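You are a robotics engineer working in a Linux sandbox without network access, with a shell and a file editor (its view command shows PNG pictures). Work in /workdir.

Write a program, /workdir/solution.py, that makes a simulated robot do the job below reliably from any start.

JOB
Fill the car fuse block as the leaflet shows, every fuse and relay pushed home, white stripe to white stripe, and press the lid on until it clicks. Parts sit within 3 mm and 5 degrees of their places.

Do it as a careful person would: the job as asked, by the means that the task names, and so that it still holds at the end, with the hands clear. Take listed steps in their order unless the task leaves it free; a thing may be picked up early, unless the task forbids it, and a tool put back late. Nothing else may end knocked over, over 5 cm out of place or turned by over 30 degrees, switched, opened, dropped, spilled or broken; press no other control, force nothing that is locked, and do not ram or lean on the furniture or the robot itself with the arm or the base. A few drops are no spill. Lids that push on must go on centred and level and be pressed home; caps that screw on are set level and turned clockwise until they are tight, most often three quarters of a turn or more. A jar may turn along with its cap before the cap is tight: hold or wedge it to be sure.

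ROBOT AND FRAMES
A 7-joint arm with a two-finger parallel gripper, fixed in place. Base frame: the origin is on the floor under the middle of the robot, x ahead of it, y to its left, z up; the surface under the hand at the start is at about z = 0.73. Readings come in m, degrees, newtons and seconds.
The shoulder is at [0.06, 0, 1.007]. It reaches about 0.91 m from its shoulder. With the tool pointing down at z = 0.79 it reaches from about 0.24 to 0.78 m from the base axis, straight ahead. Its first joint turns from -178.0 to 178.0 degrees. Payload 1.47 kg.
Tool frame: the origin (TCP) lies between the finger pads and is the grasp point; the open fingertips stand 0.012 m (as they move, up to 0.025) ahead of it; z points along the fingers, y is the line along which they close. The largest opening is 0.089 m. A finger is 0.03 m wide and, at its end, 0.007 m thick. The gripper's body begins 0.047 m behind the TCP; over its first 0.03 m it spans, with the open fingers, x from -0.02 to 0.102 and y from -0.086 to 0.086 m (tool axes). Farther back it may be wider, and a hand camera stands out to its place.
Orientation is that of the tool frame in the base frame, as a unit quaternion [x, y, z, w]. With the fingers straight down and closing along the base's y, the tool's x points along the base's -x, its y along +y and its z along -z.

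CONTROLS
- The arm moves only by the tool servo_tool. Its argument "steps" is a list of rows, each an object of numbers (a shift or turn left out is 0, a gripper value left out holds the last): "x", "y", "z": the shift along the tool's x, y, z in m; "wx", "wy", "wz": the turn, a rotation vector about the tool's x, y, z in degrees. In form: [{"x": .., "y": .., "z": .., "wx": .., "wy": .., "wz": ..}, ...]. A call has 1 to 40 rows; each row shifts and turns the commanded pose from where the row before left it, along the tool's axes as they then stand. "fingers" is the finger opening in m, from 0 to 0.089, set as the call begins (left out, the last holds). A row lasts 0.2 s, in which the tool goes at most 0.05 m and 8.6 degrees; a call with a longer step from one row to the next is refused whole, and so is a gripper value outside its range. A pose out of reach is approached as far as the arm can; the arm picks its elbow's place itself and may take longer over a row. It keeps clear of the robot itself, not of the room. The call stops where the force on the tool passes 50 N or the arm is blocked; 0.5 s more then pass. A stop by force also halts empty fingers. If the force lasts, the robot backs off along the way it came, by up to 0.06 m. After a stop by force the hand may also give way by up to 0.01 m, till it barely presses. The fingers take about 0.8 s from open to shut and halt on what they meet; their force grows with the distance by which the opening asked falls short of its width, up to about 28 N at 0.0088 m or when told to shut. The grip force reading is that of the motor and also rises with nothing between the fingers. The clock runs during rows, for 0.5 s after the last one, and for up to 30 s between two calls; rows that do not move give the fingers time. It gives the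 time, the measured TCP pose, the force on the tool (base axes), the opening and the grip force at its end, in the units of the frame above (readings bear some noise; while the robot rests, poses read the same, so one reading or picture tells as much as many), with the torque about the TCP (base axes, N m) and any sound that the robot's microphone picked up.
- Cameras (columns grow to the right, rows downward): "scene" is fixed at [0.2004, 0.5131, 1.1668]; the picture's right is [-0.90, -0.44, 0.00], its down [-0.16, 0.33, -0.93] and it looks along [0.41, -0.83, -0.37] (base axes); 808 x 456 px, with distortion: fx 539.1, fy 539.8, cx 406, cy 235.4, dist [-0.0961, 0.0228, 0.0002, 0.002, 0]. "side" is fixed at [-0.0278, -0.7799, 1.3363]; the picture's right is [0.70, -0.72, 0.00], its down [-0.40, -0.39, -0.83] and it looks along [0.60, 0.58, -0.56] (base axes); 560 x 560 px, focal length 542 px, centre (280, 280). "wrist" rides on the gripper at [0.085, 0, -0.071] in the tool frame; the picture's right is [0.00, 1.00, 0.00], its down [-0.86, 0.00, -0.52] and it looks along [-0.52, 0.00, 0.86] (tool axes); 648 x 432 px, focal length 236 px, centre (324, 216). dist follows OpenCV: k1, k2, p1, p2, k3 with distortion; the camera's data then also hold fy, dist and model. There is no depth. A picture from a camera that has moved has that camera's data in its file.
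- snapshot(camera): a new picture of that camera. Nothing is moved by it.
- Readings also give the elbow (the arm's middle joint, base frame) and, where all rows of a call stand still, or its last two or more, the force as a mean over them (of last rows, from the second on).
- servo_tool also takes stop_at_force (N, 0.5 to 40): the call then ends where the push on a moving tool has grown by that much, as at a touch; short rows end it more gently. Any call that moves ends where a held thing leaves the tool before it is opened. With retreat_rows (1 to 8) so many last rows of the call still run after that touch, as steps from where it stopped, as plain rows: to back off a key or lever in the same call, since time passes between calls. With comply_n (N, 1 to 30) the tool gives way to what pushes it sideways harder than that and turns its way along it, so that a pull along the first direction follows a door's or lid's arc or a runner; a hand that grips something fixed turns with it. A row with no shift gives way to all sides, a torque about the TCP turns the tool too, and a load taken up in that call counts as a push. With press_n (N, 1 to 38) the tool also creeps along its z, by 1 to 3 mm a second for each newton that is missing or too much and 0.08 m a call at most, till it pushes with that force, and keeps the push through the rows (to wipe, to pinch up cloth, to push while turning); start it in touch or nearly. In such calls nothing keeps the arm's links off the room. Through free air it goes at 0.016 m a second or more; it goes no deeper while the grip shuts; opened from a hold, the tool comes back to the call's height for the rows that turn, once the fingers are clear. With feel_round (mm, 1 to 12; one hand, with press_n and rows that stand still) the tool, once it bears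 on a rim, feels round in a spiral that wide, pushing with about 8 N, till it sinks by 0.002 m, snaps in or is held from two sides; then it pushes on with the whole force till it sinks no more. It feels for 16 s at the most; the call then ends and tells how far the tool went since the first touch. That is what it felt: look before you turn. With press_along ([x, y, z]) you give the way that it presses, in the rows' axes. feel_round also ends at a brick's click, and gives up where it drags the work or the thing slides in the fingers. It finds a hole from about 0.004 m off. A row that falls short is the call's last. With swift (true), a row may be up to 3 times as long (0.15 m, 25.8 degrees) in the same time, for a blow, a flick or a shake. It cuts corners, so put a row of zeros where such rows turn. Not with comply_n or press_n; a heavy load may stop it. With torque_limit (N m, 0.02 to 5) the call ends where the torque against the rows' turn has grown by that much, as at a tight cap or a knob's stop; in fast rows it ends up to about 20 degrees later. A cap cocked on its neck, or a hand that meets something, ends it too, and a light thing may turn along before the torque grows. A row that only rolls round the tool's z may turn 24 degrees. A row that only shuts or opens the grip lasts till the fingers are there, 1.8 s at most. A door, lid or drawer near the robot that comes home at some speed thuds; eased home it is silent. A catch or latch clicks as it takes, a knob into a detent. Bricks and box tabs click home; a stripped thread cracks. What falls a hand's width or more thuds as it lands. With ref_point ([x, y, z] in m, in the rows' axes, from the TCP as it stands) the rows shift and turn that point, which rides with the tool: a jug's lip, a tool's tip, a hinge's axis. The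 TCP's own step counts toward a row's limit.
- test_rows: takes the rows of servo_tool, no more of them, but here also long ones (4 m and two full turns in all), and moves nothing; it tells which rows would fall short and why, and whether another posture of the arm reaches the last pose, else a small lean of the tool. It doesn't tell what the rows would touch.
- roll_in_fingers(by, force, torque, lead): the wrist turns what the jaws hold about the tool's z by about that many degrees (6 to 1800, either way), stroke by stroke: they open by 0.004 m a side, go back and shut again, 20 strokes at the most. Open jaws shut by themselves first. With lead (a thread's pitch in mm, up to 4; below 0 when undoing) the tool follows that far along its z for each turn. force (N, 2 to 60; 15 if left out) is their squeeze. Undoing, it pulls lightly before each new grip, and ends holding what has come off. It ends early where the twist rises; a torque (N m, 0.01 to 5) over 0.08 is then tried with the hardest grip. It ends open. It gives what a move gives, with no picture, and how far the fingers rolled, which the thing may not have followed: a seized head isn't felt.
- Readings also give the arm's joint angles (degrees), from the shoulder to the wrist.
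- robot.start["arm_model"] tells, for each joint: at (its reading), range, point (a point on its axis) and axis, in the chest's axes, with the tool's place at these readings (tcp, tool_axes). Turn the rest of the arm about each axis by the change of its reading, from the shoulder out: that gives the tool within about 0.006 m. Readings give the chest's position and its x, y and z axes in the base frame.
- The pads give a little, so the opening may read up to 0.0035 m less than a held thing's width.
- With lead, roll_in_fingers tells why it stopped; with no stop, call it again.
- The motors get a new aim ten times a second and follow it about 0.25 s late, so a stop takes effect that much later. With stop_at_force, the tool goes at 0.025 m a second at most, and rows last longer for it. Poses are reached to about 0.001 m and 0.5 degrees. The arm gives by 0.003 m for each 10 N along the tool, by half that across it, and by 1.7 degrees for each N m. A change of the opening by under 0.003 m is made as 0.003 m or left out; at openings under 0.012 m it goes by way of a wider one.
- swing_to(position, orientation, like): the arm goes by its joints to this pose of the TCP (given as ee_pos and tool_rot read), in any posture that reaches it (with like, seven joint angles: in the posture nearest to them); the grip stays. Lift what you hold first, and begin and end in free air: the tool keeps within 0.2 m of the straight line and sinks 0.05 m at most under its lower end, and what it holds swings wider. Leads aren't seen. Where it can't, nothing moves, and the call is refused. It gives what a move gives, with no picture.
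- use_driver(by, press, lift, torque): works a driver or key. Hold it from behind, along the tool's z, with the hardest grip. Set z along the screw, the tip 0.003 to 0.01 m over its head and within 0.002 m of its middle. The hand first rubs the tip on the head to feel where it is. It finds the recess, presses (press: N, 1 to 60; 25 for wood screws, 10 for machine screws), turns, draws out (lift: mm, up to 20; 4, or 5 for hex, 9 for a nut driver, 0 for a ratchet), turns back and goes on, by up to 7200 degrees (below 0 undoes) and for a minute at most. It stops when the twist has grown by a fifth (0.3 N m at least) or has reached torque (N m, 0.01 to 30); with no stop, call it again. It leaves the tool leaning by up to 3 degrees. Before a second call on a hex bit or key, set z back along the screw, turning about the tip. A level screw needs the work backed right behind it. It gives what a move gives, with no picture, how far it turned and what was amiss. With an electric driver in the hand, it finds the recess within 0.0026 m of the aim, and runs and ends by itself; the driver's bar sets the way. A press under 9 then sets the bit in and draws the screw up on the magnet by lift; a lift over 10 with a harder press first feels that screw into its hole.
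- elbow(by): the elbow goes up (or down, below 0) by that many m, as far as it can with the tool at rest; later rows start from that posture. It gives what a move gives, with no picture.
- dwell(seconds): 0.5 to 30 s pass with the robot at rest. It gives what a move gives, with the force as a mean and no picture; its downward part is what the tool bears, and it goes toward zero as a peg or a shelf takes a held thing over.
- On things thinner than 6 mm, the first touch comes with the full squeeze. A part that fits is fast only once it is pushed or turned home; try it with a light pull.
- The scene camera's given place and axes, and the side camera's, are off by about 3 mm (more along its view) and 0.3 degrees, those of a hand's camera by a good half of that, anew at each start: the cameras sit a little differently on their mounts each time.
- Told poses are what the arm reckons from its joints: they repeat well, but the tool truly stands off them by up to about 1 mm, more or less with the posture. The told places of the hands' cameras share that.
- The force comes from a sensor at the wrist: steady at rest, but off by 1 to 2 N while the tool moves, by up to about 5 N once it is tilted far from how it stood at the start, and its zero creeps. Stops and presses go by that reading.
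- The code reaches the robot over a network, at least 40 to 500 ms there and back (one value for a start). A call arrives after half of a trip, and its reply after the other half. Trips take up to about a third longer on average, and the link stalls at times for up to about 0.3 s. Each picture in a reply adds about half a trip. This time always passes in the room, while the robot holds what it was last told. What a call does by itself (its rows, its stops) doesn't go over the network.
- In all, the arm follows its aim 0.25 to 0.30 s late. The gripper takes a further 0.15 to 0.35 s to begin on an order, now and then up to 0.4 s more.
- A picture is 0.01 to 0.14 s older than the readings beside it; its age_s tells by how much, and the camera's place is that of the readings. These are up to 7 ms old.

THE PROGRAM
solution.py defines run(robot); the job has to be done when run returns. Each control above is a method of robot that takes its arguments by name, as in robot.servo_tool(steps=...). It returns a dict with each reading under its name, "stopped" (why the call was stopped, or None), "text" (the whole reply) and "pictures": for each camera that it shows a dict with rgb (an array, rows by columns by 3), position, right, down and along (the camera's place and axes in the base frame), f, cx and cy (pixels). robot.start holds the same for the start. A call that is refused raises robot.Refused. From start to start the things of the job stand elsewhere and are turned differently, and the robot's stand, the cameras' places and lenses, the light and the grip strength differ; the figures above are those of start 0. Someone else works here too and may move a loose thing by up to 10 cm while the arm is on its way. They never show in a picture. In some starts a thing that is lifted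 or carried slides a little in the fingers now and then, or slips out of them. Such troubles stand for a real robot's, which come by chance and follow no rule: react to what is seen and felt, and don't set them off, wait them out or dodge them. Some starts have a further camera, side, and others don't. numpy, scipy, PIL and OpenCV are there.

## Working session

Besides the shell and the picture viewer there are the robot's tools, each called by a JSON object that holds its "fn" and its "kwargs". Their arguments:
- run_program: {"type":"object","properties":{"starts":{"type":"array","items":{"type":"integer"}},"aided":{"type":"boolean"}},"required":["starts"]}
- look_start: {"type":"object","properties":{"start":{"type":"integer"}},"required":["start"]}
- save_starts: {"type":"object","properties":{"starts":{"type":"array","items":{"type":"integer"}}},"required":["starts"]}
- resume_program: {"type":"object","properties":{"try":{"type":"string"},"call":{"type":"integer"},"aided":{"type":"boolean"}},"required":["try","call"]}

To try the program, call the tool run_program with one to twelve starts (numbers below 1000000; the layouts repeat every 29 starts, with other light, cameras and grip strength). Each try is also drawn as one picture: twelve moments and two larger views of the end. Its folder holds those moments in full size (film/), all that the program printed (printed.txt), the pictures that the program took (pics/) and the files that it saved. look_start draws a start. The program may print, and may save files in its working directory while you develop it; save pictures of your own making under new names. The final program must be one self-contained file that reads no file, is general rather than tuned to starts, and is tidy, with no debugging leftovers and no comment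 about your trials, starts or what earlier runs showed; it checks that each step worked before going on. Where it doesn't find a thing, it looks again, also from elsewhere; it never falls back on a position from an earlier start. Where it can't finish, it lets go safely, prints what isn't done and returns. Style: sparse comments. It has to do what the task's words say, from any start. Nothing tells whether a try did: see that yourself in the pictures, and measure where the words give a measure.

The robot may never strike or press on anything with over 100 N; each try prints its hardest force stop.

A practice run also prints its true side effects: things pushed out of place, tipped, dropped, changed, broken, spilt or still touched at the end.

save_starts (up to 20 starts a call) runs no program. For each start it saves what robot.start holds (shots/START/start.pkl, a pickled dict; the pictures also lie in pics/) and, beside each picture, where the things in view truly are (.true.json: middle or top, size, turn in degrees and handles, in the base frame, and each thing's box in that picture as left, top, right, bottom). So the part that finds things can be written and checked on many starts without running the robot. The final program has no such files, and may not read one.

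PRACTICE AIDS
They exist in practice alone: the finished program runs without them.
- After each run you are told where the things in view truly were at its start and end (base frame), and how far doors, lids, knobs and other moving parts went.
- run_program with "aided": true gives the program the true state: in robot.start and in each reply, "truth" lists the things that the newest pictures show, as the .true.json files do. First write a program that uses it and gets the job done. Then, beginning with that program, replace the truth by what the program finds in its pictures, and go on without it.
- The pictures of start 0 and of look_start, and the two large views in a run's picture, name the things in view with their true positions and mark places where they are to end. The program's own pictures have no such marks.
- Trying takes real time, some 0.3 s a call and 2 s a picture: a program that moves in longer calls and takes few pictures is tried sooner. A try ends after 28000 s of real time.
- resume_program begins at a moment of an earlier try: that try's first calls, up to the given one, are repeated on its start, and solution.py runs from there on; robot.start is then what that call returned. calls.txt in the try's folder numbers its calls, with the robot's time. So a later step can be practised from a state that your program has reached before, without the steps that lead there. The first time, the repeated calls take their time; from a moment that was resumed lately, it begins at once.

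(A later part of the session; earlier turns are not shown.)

```bash
cd /workdir && cat src/h_bench.py src/g_arm.py
```

```text
# ---------------------------------------------------------------- keeping track of the table

LEAFLET = [(RELAY_ROW, (GREY, BLACK, BLACK, PURPLE)),
           (FUSE_ROWS[0], (GREEN, RED, YELLOW, ORANGE)),
           (FUSE_ROWS[1], (YELLOW, ORANGE, BLUE, GREEN))]
SHUFFLES = pose(lattice((0, 0), 0.012, 0.006, [0]).reshape(-1, 3))
SURE = {FUSE_BLOCK: 0.25, BOARD: 0.25, LID: 0.16}
STILL_THERE = {FUSE_BLOCK: 0.42, BOARD: 0.47, LID: 0.14}


class Bench:
    """What is where on the table, as the wrist camera last showed it."""

    def __init__(self, arm):
        self.arm, self.kin, arm.things = arm, arm.kin, self.things
        self.large, self.loose, self.seated, self.doubts = {}, [], {}, []
        self.z, self.eye, self.looks, self.closed = TABLE_HEIGHT, None, 0, False

    def socket(self, row, column):
        return self.large[FUSE_BLOCK].pose @ pose(np.array([COLUMNS[column], LEAFLET[row][0], BLOCK_TOP]) * MM)

    def things(self, *but):
        for place, part in self.seated.items():
            part.pose = self.socket(*place)
        return [t for t in [*self.large.values(), *self.seated.values(), *self.loose] if t not in but]

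    def missing(self):
        wanted = Counter(colour for _, colours in LEAFLET for colour in colours)
        return list((wanted - Counter(t.colour for t in self.things())).elements())

    def due(self):
        """The empty sockets of the row that is next on the leaflet."""
        empty = [place for place in np.ndindex(len(LEAFLET), len(COLUMNS)) if place not in self.seated]
        return [place for place in empty if place[0] == empty[0][0]]

    def seats(self, part):
        """Where a part or the lid may go now."""
        if part.shape is LID:
            return [] if self.due() else [shifted(self.large[FUSE_BLOCK].pose, LEDGE * MM * Z)]
        return [self.socket(row, column) for row, column in self.due() if LEAFLET[row][1][column] == part.colour]

    def add(self, part):
        if part.shape is LID:
            self.large[LID] = part
        else:
            self.loose.append(part)

    def remove(self, part):
        if part.shape is LID:
            del self.large[LID]
        else:
            self.loose.remove(part)

    def mislay(self, part):
        """Notes a part that has come down somewhere under this pose."""
        self.doubts.append(part.middle)
        if part.shape is LID:
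            self.add(part.moved(pose(np.r_[part.middle[:2], self.z], rot(Z, turn_between(Z, X, part.pose[:3, 0])))))

    def mark_seated(self, part, seat):
        if part.shape is LID:
            part.pose, self.closed = seat, True
        else:
            self.remove(part)
            self.seated[min(self.due(), key=lambda place: gap(self.socket(*place), seat)[0])] = part

    def picture(self):
        return self.arm.robot.snapshot(camera="wrist")["pictures"]["wrist"]

    def look(self):
        view, load = self.eye.develop(self.picture(), self.arm.width), self.arm.load
        return view.behind([load.moved(self.tool_of(view) @ load.pose)] if load else [])

    def tool_of(self, view):
        return view.camera @ inv(self.eye.mount)

    def face(self, point, side, offset, height, lean):
        """Brings the camera over a point, offset to one side of it as far as the arm reaches."""
        bearing, radius = self.kin.polar(point)
        outward, turn = rot(Z, bearing) @ X, rot(Z, bearing + side + 180) @ DOWN @ rot(Y, lean)
        camera = np.r_[point[:2], self.z + height] + offset * rot(Z, side) @ outward
        backs = np.arange(0, 0.3, 0.02) * (1 if radius > 0.45 else -1)
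        tools = pose(camera - backs[:, None] * outward, rot(np.cross(outward, Z), backs * 150) @ turn)
        tools = tools @ pose(-MOUNT[:3, 3])
        good = self.kin.postures(tools)[1] < 0.4
        if self.arm.ground:
            good &= self.arm.ground.room(apply_all(tools, self.arm.outline())).min(1) > 0
        for name, other in self.arm.robot.start["pictures"].items():
            if name != "wrist":
                good &= np.linalg.norm(tools[:, :2, 3] - other["position"][:2], axis=1) > 0.22
        with contextlib.suppress(Snag):
            if good.any():
                (self.arm.travel if self.arm.ground else self.arm.swing)(tools[good][0])
                return True
        return False

    def look_round(self, point, sides=None, offset=0.09, height=0.18):
        self.looks += 1
        if sides is None:
            sides = np.array([-115, 0, 115]) + (0, 30, -30)[self.looks % 3]
        sides = sorted(sides, reverse=bool(self.arm.joints[6] < 0))
        return [self.look() for side in sides if self.face(point, side, offset, height, 10)]

    def overview(self, bearing):
        return [self.picture()] if self.face(self.kin.place(bearing, 0.53, 0), 0, 0, 0.42, 31) else []

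    def survey(self):
        """Finds the block, the board, the lid, the bare table and the parts."""
        scene = self.arm.robot.start["pictures"]["scene"]
        at, along = np.array(scene["position"]), np.array(scene["along"])
        bearing = self.kin.polar(at + along * (self.z - at[2]) / along[2])[0]
        pictures = [p for turn in (-25, 0, 25) for p in self.overview(bearing + turn)]
        self.eye = Eye(pictures or [self.picture()])
        for turn in (0, -55, 55, -85, 85, -115, 115):
            pictures += self.overview(bearing + turn) if turn else []
            views = [self.eye.develop(p, WIDE) for p in pictures]
            for shape in SURE.keys() - self.large.keys():
                thing, score = find_large(views, shape, self.kin.place(bearing + turn, 0.6, 0), 0.6, self.z)
                if score > SURE[shape]:
                    self.large[shape] = thing
            if len(self.large) == len(SURE):
                break
        else:
            raise Snag("the block, the board and the lid were not all found")
        lid, block, board = (self.large[shape] for shape in (LID, FUSE_BLOCK, BOARD))
        views += self.locate(lid) + self.locate(block)
        self.arm.ground = Ground(self.kin, views, self.things(), self.z)
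        ring = self.look_round(board.middle, range(-150, 151, 60), 0.13, 0.19)
        board.pose = fit(ring, BOARD.edges, board.pose[None], (5, 3, 2, 1.5, 1.5), LEVEL)[0][0]
        self.z = board.pose[2, 3]
        self.arm.ground = Ground(self.kin, views + ring, self.things(), self.z)
        self.loose = find_parts(ring, self.missing(), self.things(), board.middle, 0.25, self.arm.ground)

    def locate(self, thing):
        """Finds the block, board or lid anew round where it was."""
        for height in (0.25, 0.36):
            views = self.look_round(thing.middle, (-50, 50), -0.03, height)
            if views:
                found, score = find_large(views, thing.shape, thing.middle, height - 0.1, self.z)
                if thing.shape is LID:
                    perched, handle = find_perched_lid(views, self.things(thing), thing.middle, self.z)
                    if handle > 0.4 and perched.pose[2, 3] > self.z + 0.004:
                        found, score = perched, handle
                if score > 0.8 * SURE[thing.shape]:
                    thing.pose = found.pose
                    return views
        raise Snag("the block, board or lid is not to be seen")

    def recount(self, point, radius=0.06):
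        """Finds the parts round a point anew, and any that are missing nearby."""
        self.doubts = [p for p in self.doubts if np.linalg.norm((p - point)[:2]) > 0.8 * radius]
        if views := self.look_round(point):
            self.track(views)
            before = [part for part in self.loose if np.linalg.norm((part.middle - point)[:2]) < radius]
            self.loose = [part for part in self.loose if part not in before]
            for part in find_parts(views, self.missing(), self.things(), point, 0.17, self.arm.ground):
                part.trusted = any(np.linalg.norm(part.middle - t.middle) < 0.002 for t in before)
                self.loose.append(part)
                if np.linalg.norm((part.middle - point)[:2]) > radius:
                    self.doubts.append(part.middle)

    def search(self, colour):
        """Seeks a missing part: where pictures from high up show its colour, then all over the table."""
        middle = (self.large[FUSE_BLOCK].middle + self.large[BOARD].middle) / 2
        views = [self.eye.develop(picture, self.arm.width).behind(self.things())
                 for turn in (-40, -13, 13, 40) for picture in self.overview(self.kin.polar(middle)[0] + turn)]
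        grid = lattice(middle, 0.6, 0.005, self.z + np.array([0.005, 0.015, 0.03, 0.045]))
        in_reach = (self.arm.ground.room(grid) > 0) & (np.abs(self.kin.polar(grid)[1] - 0.61) < 0.28)
        votes = vote(views, colour, grid, 1) * in_reach
        votes = ndimage.gaussian_filter(votes.max(0), 1.5)
        votes -= ndimage.gaussian_filter(votes, 6)
        bare = self.arm.ground.bare
        hints = grid[0].reshape(-1, 3)[np.argsort(-votes, None)[:min(200, (votes > 0.15).sum())]]
        sweep = bare[np.argsort(np.linalg.norm(bare - middle, axis=1))]
        for points, spacing, most in ((hints, 0.08, 4), ([self.large[BOARD].middle, *sweep], 0.2, 10)):
            seen = []
            for point in points:
                if colour in self.missing() and len(seen) < most and all(np.linalg.norm(point - p) > spacing for p in seen):
                    seen.append(point)
                    self.recount(point)

    def track(self, views):
        """Follows the block, the board and the lid in new pictures; tells whether they are where they were."""
        unmoved = True
        for thing in list(self.large.values()):
            clear = [view.behind(self.things(thing)) for view in views
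                     if np.linalg.norm(ray := view.camera[:3, 3] - thing.middle) < min(0.3, 2 * ray[2])]
            if not clear or seen_part(clear, thing.shape, thing.pose[None])[0] < (0.25 if thing.shape is LID else 0.14):
                continue
            before, riders = thing.pose, [part for part in self.loose if self.arm.ground.over(part) > 0.006
                                          and apart(part, [thing]) < 0.004]
            guesses = before[None] if thing.shape is LID else before @ SHUFFLES
            poses, score = fit(clear, thing.shape.edges, guesses, (4, 3, 2, 1.5, 1.5), FLAT)
            score[np.linalg.norm((poses - before)[:, :3, 3], axis=1) > 0.0035] *= 0.8
            blur = 0.013 * min(np.linalg.norm(view.camera[:3, 3] - thing.middle) for view in clear)
            if score.max() < STILL_THERE[thing.shape]:
                if not thing.trusted:
                    self.locate(thing)
                    thing.trusted, unmoved = alike(before, thing.pose, 0.004, 2), False
            elif not alike(before, poses[score.argmax()], blur, 2):
                thing.pose = poses[score.argmax()]
            for part in riders:
                part.pose = thing.pose @ inv(before) @ part.pose
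            if gap(before, thing.pose)[0] > 0.01:
                self.doubts += [part.middle for part in self.loose if apart(part, [thing, thing.moved(before)]) < 0.01]
        return unmoved

    def sight(self, view, part):
        """A part's pose, trimmed to a new picture; None if it is not there."""
        cuts = close_ups([view], part.middle, part.colour, self.things(part))
        if not cuts or compare(cuts, part)[2] < 250:
            return part.pose
        trimmed = part.moved(fit(cuts, part.shape.edges, part.pose[None], (3, 2, 1.5, 1.5), FLAT, hold=1)[0][0])
        near = alike(part.pose, trimmed.pose, 0.003, 7)
        return trimmed.pose if near and edge_score(cuts, trimmed) + 0.3 * compare(cuts, trimmed)[1] > 0.55 else None

    def audit(self, view, point):
        """Notes the parts that a picture misses; tells whether all is as expected round a point."""
        unmoved = self.track([view])
        for part in self.loose:
            if not part.trusted and self.sight(view, part) is None:
                near = np.linalg.norm(part.middle - point) < 0.05
                if near or compare(close_ups([view], part.middle, part.colour, self.things(part)), part)[1] < 0.3:
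                    self.doubts.append(part.middle)
                    unmoved &= not near
        return unmoved


# ---------------------------------------------------------------- moving

TABLE_HEIGHT, TRAVEL_HEIGHT, CARRY_HEIGHT = 0.73, 0.095, 0.045
GIVE = 0.0006
BOW = (15, 30, 15, 30, 30, 40, 15)


class Snag(Exception):
    """A step did not go as planned."""


def rows_of(way):
    steps = [inv(a) @ b for a, b in zip(way, way[1:])]
    return [dict(zip(("x", "y", "z", "wx", "wy", "wz"), np.r_[t[:3, 3], np.degrees(rotvec(t[:3, :3]))].tolist()))
            for t in steps]


class Arm:
    """Moves the robot and keeps track of the pose it was last told to take."""

    def __init__(self, robot):
        self.robot, self.state, self.kin = robot, robot.start, Kinematics(robot.start)
        self.aim = self.tool
        self.ground = self.things = self.load = self.lost = None
        self.heard, self.dice = False, np.random.default_rng(0)

    @property
    def tool(self):
        return pose(self.state["ee_pos"], Rotation.from_quat(self.state["tool_rot"]).as_matrix())

    @property
    def joints(self):
        return np.array(self.state["joint angles"], float)

    @property
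    def width(self):
        return self.state["grip_width"]

    @property
    def force(self):
        return np.array(self.state.get("mean force", self.state["wrist_force"]), float)

    def note(self, state):
        self.state = state
        if sounds := re.findall("snap|click|pop", str(state.get("heard"))):
            self.heard = sounds[-1] != "pop"
        if self.load and (self.width < 0.004 or "left the tool" in str(state["stopped"])):
            self.aim, self.lost, self.load = self.tool, self.load.moved(self.tool @ self.load.pose), None
            raise Snag("the part slipped out")

    def move(self, *legs, still=0, **options):
        """Goes straight through (pose, length of a row) legs; tells whether it got to the end."""
        way = [self.aim]
        for target, step in legs:
            distance, angle = gap(way[-1], target)
            way += list(between(way[-1], target, int(max(distance / step, angle / 8.4)) + 1))
        way += way[-1:] * still
        for i in range(0, len(way) - 1, 40):
            self.note(self.robot.servo_tool(steps=rows_of(way[i:i + 41]), **options))
            if self.state["stopped"]:
                path = np.concatenate([between(a, b, 30) for a, b in zip(way, way[1:])])
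                self.aim = path[np.linalg.norm((path - self.tool)[:, :3, 3], axis=1).argmin()]
                if "measured" in self.state["stopped"] or not alike(self.aim, self.tool, 0.005, 3):
                    self.aim = self.tool
                return False
        self.aim = way[-1]
        return True

    def shift(self, by, step=0.02, **options):
        return self.move((shifted(self.aim, by), step), **options)

    def fingers(self, width):
        self.move(still=1, fingers=float(min(width, 0.089)))

    def bear(self, most, floor):
        """Presses down, giving way sideways, until a click, this force or this height; gives how far the hand sank."""
        top, zero = self.tool[2, 3], self.force
        down = 0.4 * unit((self.kin.shoulder - self.aim[:3, 3]) * [1, 1, 0]) - Z
        for _ in range(14):
            push = self.force - zero
            if self.heard or push[2] > most - 1 or self.tool[2, 3] < floor:
                break
            if not self.shift(GIVE * (np.clip(most - push[2], 3, 7) * down + push * [1, 1, 0]), 0.003):
                break
        self.move((self.tool, 0.008))
        return top - self.tool[2, 3]

    def bodies(self, tool):
        """The hand and its load at a pose."""
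        hand = Thing(Shape([(b, OTHER) for b in [*finger_boxes(self.width, FINGER), *HAND]], []), tool)
        return [hand, self.load.moved(tool @ self.load.pose)] if self.load else [hand]

    def outline(self):
        return np.vstack([apply(body.pose, body.shape.corners) for body in self.bodies(np.eye(4))])

    def raised(self, tool, height=TRAVEL_HEIGHT):
        """The pose over this one where the hand and its load are at least so high over the table."""
        return shifted(tool, max(0.0, height - min(map(self.ground.over, self.bodies(tool)))) * Z)

    def above(self, tool):
        """The pose over this one that clears everything. A load stays low, so as not to bounce far if it slips."""
        for height in np.arange(CARRY_HEIGHT, TRAVEL_HEIGHT, 0.01) if self.load else ():
            over = self.raised(tool, height)
            if clearance(*solids(self.bodies(over)), self.things(), 0.025).min() > 0.02:
                return over
        return self.raised(tool)

    def route(self, target, long_way):
        """Poses round the base to a target, low over the table and clear of tall things."""
        (a, b), radii = self.kin.polar(np.array([self.aim[:3, 3], target[:3, 3]]))
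        first, last = rot(Z, -a) @ self.aim[:3, :3], rot(Z, -b) @ target[:3, :3]
        axis = unit(np.cross(first[:, 2], last[:, 2]))
        lean = turn_between(axis, first[:, 2], last[:, 2])
        roll = turn_between(last[:, 2], rot(axis, lean) @ first[:, 0], last[:, 0])
        roll -= long_way * np.copysign(360, roll)
        s = np.linspace(0, 1, 61)
        turns = rot(Z, a + s * (b - a)) @ rot(axis, s * lean) @ first @ rot(Z, s * roll)
        tools = pose(self.kin.place(*np.linspace((a, radii[0], self.aim[2, 3]), (b, radii[1], target[2, 3]), 61).T), turns)
        steps = np.max([gap(*pair) for pair in zip(tools, tools[1:])], 0)
        way = []
        for tool in tools[::int(np.clip(1 / np.max(steps / (0.035, 8) + 1e-9), 2, 60))][1:]:
            crowding = max(0, 0.02 - self.ground.room(apply(tool, self.outline())).min())
            way.append(self.above(shifted(tool, crowding * unit((self.kin.shoulder - tool[:3, 3]) * [1, 1, 0]))))
        way = np.array(way + [target])
        way[:-1, 2, 3] = ndimage.maximum_filter1d(way[:, 2, 3], 3)[:-1]
        return way

    def travel(self, target):
        """Goes to the pose over a target, in a posture from which the arm can come down to it."""
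        hover, options = self.above(target), {} if self.load else {"fingers": WIDE}
        for long_way in (False, True):
            way = self.route(hover, long_way)
            if "short" not in self.robot.test_rows(steps=rows_of([self.aim, *way, target]))["text"]:
                if not self.move(*((tool, 0.045) for tool in way), still=2, **options):
                    break
                strain = self.kin.strain(self.joints[None]) - self.kin.postures(hover[None])[1]
                if alike(hover, self.tool, 0.004, 2) and (self.load or strain < 0.17):
                    return
                break
        self.move((self.raised(self.aim), 0.025))
        self.swing(self.raised(hover))
        self.move(still=2, **options)

    def safe(self, way):
        """Whether joint moves through these postures keep the hand high, near its ends and off tall things."""
        postures = np.concatenate([np.linspace(a, b, 25) for a, b in zip(way, way[1:])])
        tools = self.kin.forward(postures)
        path, points = tools[:, :3, 3], apply_all(tools, self.outline())
        bearing = self.kin.polar(path)[0]
        rooms = [points[..., 2].min(1) - TABLE_HEIGHT - TRAVEL_HEIGHT + 0.01, self.kin.polar(points)[1].min(1) - 0.2,
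                 (30 - np.abs(bearing - bearing.clip(*sorted(bearing[[0, -1]])))) / 100, self.kin.leeway(postures)[1] - 0.115]
        if self.ground:
            rooms.append(self.ground.room(points).min(1))
        return all(room.min() >= min(0, room[0] - 0.005, room[-1] - 0.005) for room in rooms)

    def detour(self, now, goal, narrowest):
        """A safe way through the joints to a goal, sought among ever wider bows."""
        for spread in np.linspace(narrowest, 1, 1500) ** 0.5:
            stops = now + np.sort(self.dice.random((2, 1)), 0) * (goal - now)
            stops += spread * (self.dice.normal(0, BOW) + self.dice.normal(0, BOW, (2, 7)) / 2)
            way = [now, *stops.clip(self.kin.low + 4, self.kin.high - 4), goal] if spread else [now, goal]
            if self.safe(way):
                return way
        raise Snag("the arm finds no way")

    def stages(self, a, b):
        """Postures from a to b, so close that the tool goes nearly straight between them."""
        path = self.kin.forward(np.linspace(a, b, 9))[:, :3, 3]
        straight = np.abs(path - np.linspace(path[0], path[-1], 9)).max() < 0.1
        if straight and path[[0, -1], 2].min() - path[:, 2].min() < 0.03 and not (self.load and np.abs(b - a).max() > 30):
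            return [b]
        return self.stages(a, (a + b) / 2) + self.stages((a + b) / 2, b)

    def swing(self, target):
        (goal,), (cost,) = self.kin.postures(target[None], self.joints)
        for narrowest in (0, 0, 0.1, 0.2, 0.4, 0.6, 0.8) if np.isfinite(cost) else ():
            way = self.detour(self.joints, goal, narrowest)
            steps = [q for a, b in zip(way, way[1:]) for q in self.stages(a, b)]
            with contextlib.suppress(self.robot.Refused):
                if all(self.swing_joints(self.kin.forward(q), q) for q in steps[:-1]):
                    return self.swing_joints(target, goal)
        raise Snag("a pose is out of reach")

    def swing_joints(self, target, posture):
        """Swings to a pose; tells whether the arm took the posture that was meant."""
        self.note(self.robot.swing_to(position=target[:3, 3].tolist(), like=posture.tolist(),
                                      orientation=Rotation.from_matrix(target[:3, :3]).as_quat().tolist()))
        self.aim = target
        if gap(target, self.tool)[0] > 0.006:
            self.aim = self.tool
            raise Snag("the arm was held up")
        return np.abs(self.joints - posture).max() < 10
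```

```bash
cd /workdir && cat src/i_job.py
```

```text
# ---------------------------------------------------------------- the job

TOUCH, HELD_PUSH, FIRM_PUSH = 3, 20, 44
ON_TABLE = ("rest", "stand")
PATIENCE = 24


class Job:
    def __init__(self, robot):
        self.arm = Arm(robot)
        self.bench = Bench(self.arm)
        self.planner = self.grip = None

    def lower(self, tool, beyond=0.0, **options):
        """Comes down to a pose, ready to stop at a touch; gives how far above it the hand ended."""
        out = way_out(tool)
        legs = [(shifted(tool, lift * out), step) for lift, step in ((0.025, 0.02), (0.006, 0.005), (-beyond, 0.0015))]
        self.arm.move(*[leg for leg in legs[:2] if leg[0][2, 3] < self.arm.aim[2, 3]], legs[2],
                      stop_at_force=TOUCH, **options)
        return (self.arm.aim - tool)[:3, 3] @ out

    def withdraw(self):
        out = shifted(self.arm.aim, 0.02 * way_out(self.arm.aim))
        self.arm.move((out, 0.007), (self.arm.above(out), 0.025))

    def fail(self, why):
        self.planner.shunned.append(self.arm.aim)
        self.bench.doubts.append(apply(self.arm.aim, 0.02 * Z))
        raise Snag(why)

    def approach(self, part, grip):
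        """Hovers over a part, makes sure of it and its neighbours, and gives the hand's pose for the grip."""
        bench = self.bench
        self.arm.travel(part.pose @ grip["hold"])
        view = bench.look()
        if not bench.audit(view, part.middle):
            raise Snag("things have moved")
        if part.shape is not LID and (seen := bench.sight(view, part)) is not None:
            part.pose = striped([view], part.moved(seen)) if seen[2, 2] > 0.7 else seen
            if not alike(seen, part.pose, 0.001, 1):
                raise Snag("the stripe is on another side")
        for each in bench.loose:
            each.trusted = False
        return part.pose @ grip["hold"]

    def drag(self, move):
        arm, part = self.arm, move.part
        way = move.target @ inv(part.pose)
        tool = self.approach(part, move.grip)
        if abs(self.lower(tool, 0.006, fingers=0.0)) > 0.005:
            self.fail("the fingertips missed the part")
        arm.shift(-0.0017 * Z)
        arm.move((way @ arm.aim, 0.003), stop_at_force=15)
        self.planner.shunned.append(tool)
        self.bench.doubts.append(apply(way, part.middle))
        self.withdraw()

    def take(self, move):
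        arm, bench, part, grip = self.arm, self.bench, move.part, move.grip
        tool = self.approach(part, grip)
        unloaded = arm.force
        pads = np.vstack([corners(b) for b in finger_boxes(grip["width"], FINGER[:1])])
        spare = apply(tool, pads)[:, 2].min() - part.middle[2] + 0.004
        feel = part.shape is FUSE and abs(part.pose[2, 1]) > 0.99 and spare < 0.003
        short = self.lower(tool, spare + 0.003 if feel else 0, fingers=float(grip["opening"]))
        if short > 0.003:
            self.fail("the fingers met something on the way down")
        if feel and arm.state["stopped"]:
            part.pose = shifted(part.pose, np.clip(short + spare, -0.0015, 0.0015) * Z)
        if feel or arm.state["stopped"]:
            arm.shift(max(spare if feel else 0, 0.0006) * Z, 0.002)
        arm.fingers(0)
        as_planned = abs(arm.width - grip["width"]) < 0.002 + 0.5 * (grip["opening"] - grip["width"])
        by_body = np.abs(arm.width - np.ptp(part.shape.body, axis=0)).min() < 0.002
        if not (as_planned or (by_body and move.kind == "rest")):
            arm.fingers(grip["opening"])
            self.fail("the fingers did not close on the part")
        arm.load, self.grip = part.moved(inv(arm.aim) @ part.pose), grip
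        bench.doubts += [t.middle for t in bench.loose if t is not part and apart(t, [part]) < 0.0015]
        bench.remove(part)
        if part.shape is not LID and apart(part, [bench.large[BOARD]]) < 0.003 and not self.comes_free(unloaded):
            self.prise(unloaded)
        up = shifted(arm.aim, 0.015 * Z)
        arm.move((up, 0.005), (arm.above(up), 0.02))

    def comes_free(self, unloaded):
        """Lifts the load a little; if the board comes along, sets it down again."""
        self.arm.shift(0.004 * Z, 0.002, still=2)
        free = unloaded[2] - self.arm.force[2] < 1
        if not free:
            self.arm.shift(-0.004 * Z, 0.002)
        return free

    def stroke(self, step, count, unloaded):
        """Turns the load step by step, bearing on it so that the board stays put."""
        arm = self.arm
        for each in [np.eye(4)] + [step] * count:
            arm.move((shifted(each @ arm.aim, GIVE * (arm.force - unloaded - 10 * Z)), 0.02))
        arm.move((arm.tool, 0.008))

    def prise(self, unloaded):
        """Works a wedged part loose: twists it in a relay's hole, or tips it over the blade that a slot has caught."""
        arm, held = self.arm, self.arm.aim @ self.arm.load.pose
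        blades = apply(inv(self.bench.large[BOARD].pose) @ held, [0.008 * X, -0.008 * X]) / MM
        if blades[:, 0].mean() < HOLE + 18:
            askew = wrap(4 * turn_between(Z, X, blades[0] - blades[1]))
            self.stroke(turned(held[:3, 3], Z, np.copysign(8, askew)), 5, unloaded)
        else:
            axis = held[:3, 1] * np.copysign(1, np.diff(np.abs(blades[:, 1:2] - RAILS).min(1)))
            for stroke in range(4):
                if stroke:
                    back = turned(apply(arm.aim, arm.load.middle), axis, -24) @ arm.aim
                    arm.load.pose = inv(back) @ arm.aim @ arm.load.pose
                    arm.fingers(self.grip["opening"])
                    arm.move((back, 0.02))
                    arm.fingers(0)
                self.stroke(turned(held[:3, 3], axis, 8), 3, unloaded)
        if not self.comes_free(unloaded):
            self.release()
        self.fail("the part was wedged")

    def carry(self, move):
        """Brings the load over its place and gives the move as it then stands."""
        arm, bench = self.arm, self.bench
        for _ in range(4):
            base = self.base_of(move)
            before = base.pose
            arm.travel(move.target @ inv(arm.load.pose))
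            if bench.audit(bench.look(), move.target[:3, 3]):
                return move if move.kind in ON_TABLE else move._replace(target=base.pose @ inv(before) @ move.target)
            move = self.planner.place(move.part, self.grip, bench.seats(arm.load), bench.large[BOARD], bench.things())
            if not move.part:
                break
        raise Snag("there is no way to put the part in place")

    def base_of(self, move):
        return self.bench.large[FUSE_BLOCK if move.kind == "seat" else BOARD]

    def enter(self, move):
        """Feels the blades, or the lid's rim, into their place."""
        arm, base = self.arm, self.base_of(move)
        place = inv(base.pose) @ move.target
        depth = (BLOCK_TOP - LEDGE) * MM if arm.load.shape is LID else 0.012
        early = self.lower(shifted(move.target @ inv(arm.load.pose), (depth + 0.008) * Z), still=1)
        if early > 0.004:
            self.fail("something is in the way")
        if arm.state["stopped"]:
            arm.shift(0.004 * Z, still=1)
        view = self.bench.look()
        clear = [view.behind(self.bench.things(base))]
        seen = fit(clear, base.shape.edges, base.pose[None], (3, 2, 1.5, 1.5), LEVEL, hold=10)[0][0]
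        home = arm.aim @ inv(self.bench.tool_of(view)) @ seen @ place @ inv(arm.load.pose)
        arm.move((shifted(home, (arm.aim - home)[2, 3] * Z), 0.004))
        short, push = self.lower(home, 0.002), HELD_PUSH if move.kind == "seat" else TOUCH
        on_top = short > depth - 0.004
        sank = arm.bear(push, home[2, 3] - 0.002) if on_top or push > TOUCH else 0
        if on_top and sank < 0.0025 and not arm.heard:
            top = arm.tool[2, 3]
            arm.move(still=2, press_n=push, feel_round=5, press_along=(-arm.aim[2, :3]).tolist())
            arm.aim = arm.tool
            if "sank" not in str(arm.state["stopped"]) and not arm.heard and top - arm.tool[2, 3] < 0.006:
                self.fail("the part does not go in")

    def release(self):
        arm = self.arm
        put, arm.load = arm.load.moved(arm.aim @ arm.load.pose), None
        arm.fingers(max(self.grip["opening"], arm.width + 0.006))
        self.withdraw()
        return put

    def push_home(self, part, seat):
        """Presses on a part, or on the lid's handle, with the shut fingertips; tells whether it is home."""
        arm, home = self.arm, part.moved(seat)
        grips = touches(arm.kin, home, apply(seat, part.shape.body[1, 2] * Z))
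        costs = 3 * grips["cost"] + self.planner.risk(home, grips, self.bench.things(part))
        tool = seat @ grips["hold"][np.argmin(costs + [gap(arm.aim, seat @ hold)[1] / 3000 for hold in grips["hold"]])]
        arm.travel(shifted(tool, 0.03 * Z))
        arm.fingers(0)
        if self.lower(tool, 0.004) > 0.015:
            self.fail("something is in the way")
        arm.bear(FIRM_PUSH, tool[2, 3] - 0.006)
        flush = part.shape is not LID and abs((arm.tool - tool)[2, 3]) < 0.0016
        self.withdraw()
        return arm.heard or flush

    def perform(self, move):
        arm, bench = self.arm, self.bench
        arm.heard = False
        if move.kind == "drag":
            return self.drag(move)
        put = move.part
        if move.kind != "push":
            self.take(move)
            move = self.carry(move)
            arm.heard = False
            if move.kind not in ON_TABLE:
                self.enter(move)
            elif self.lower(move.target @ inv(arm.load.pose), 0.008) > 0.01:
                self.fail("something is in the way")
            askew = abs(arm.width - self.grip["width"]) > 0.004
            put = self.release()
            if move.kind == "hole" or (askew and move.kind in ON_TABLE):
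                bench.doubts.append(put.middle)
            if move.kind != "seat":
                return bench.add(put.moved(move.target))
            bench.add(put)
        if not arm.heard and not self.push_home(put, move.target):
            self.fail("the part does not click home")
        bench.mark_seated(put, move.target)

    def recover(self):
        """Gets the hand empty and up again."""
        arm, bench = self.arm, self.bench
        with contextlib.suppress(Snag):
            self.withdraw()
            if arm.load:
                self.lay_down()
        if arm.lost:
            bench.mislay(arm.lost)
            arm.lost = None
            self.withdraw()

    def lay_down(self):
        arm = self.arm
        held = arm.load.moved(arm.aim @ arm.load.pose)
        for spot, bearing in self.planner.spots(held, self.bench.things(), 0.17 if held.shape is LID else 0.09):
            put = held.moved(pose(spot, rot(Z, bearing - arm.kin.polar(held.middle)[0]) @ held.pose[:3, :3]))
            with contextlib.suppress(Snag):
                arm.travel(shifted(put.pose, -arm.ground.over(put) * Z) @ inv(held.pose) @ arm.aim)
                break
        if arm.load:
            self.lower(shifted(arm.aim, -arm.ground.over(held.moved(arm.aim @ arm.load.pose)) * Z), 0.008)
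            self.bench.mislay(self.release())

    def step(self):
        """Clears up what is in doubt and makes the next move."""
        bench = self.bench
        for _ in range(12):
            if bench.doubts:
                bench.recount(bench.doubts[-1])
        wanted = {LEAFLET[row][1][column] for row, column in bench.due()}
        for colour in wanted & set(bench.missing()):
            bench.search(colour)
        if not wanted:
            bench.locate(bench.large[LID])
        move = self.planner.choose(bench)
        if not move.part:
            bench.doubts += [part.middle for part in bench.loose if bench.seats(part)]
            raise Snag("no part that is due can be found and taken")
        self.perform(move)
        for thing in bench.large.values():
            thing.trusted = False

    def work(self):
        bench = self.bench
        bench.survey()
        self.planner = Planner(self.arm.kin, self.arm.ground)
        tries, reason = Counter(), Snag("no move brought a part nearer to its place")
        while not bench.closed:
            tries[len(bench.seated)] += 1
            if tries[len(bench.seated)] > PATIENCE:
                raise reason
            try:
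                self.step()
            except Snag as snag:
                reason = snag
                self.recover()

    def stand_clear(self):
        arm = self.arm
        with contextlib.suppress(Snag):
            if arm.load:
                self.lay_down()
            arm.shift(0.06 * Z + 0.06 * unit(arm.kin.shoulder - arm.aim[:3, 3]), fingers=WIDE)

    def undone(self):
        parts = [f"{NAMES[colour]} {'fuse' if row else 'relay'}" for row, (_, colours) in enumerate(LEAFLET)
                 for column, colour in enumerate(colours) if (row, column) not in self.bench.seated]
        return ", ".join(parts + ["lid"])


def run(robot):
    job = Job(robot)
    try:
        job.work()
    except (Snag, robot.Refused) as reason:
        print(f"Not fitted: {job.undone()} ({reason}).")
    job.stand_clear()
```

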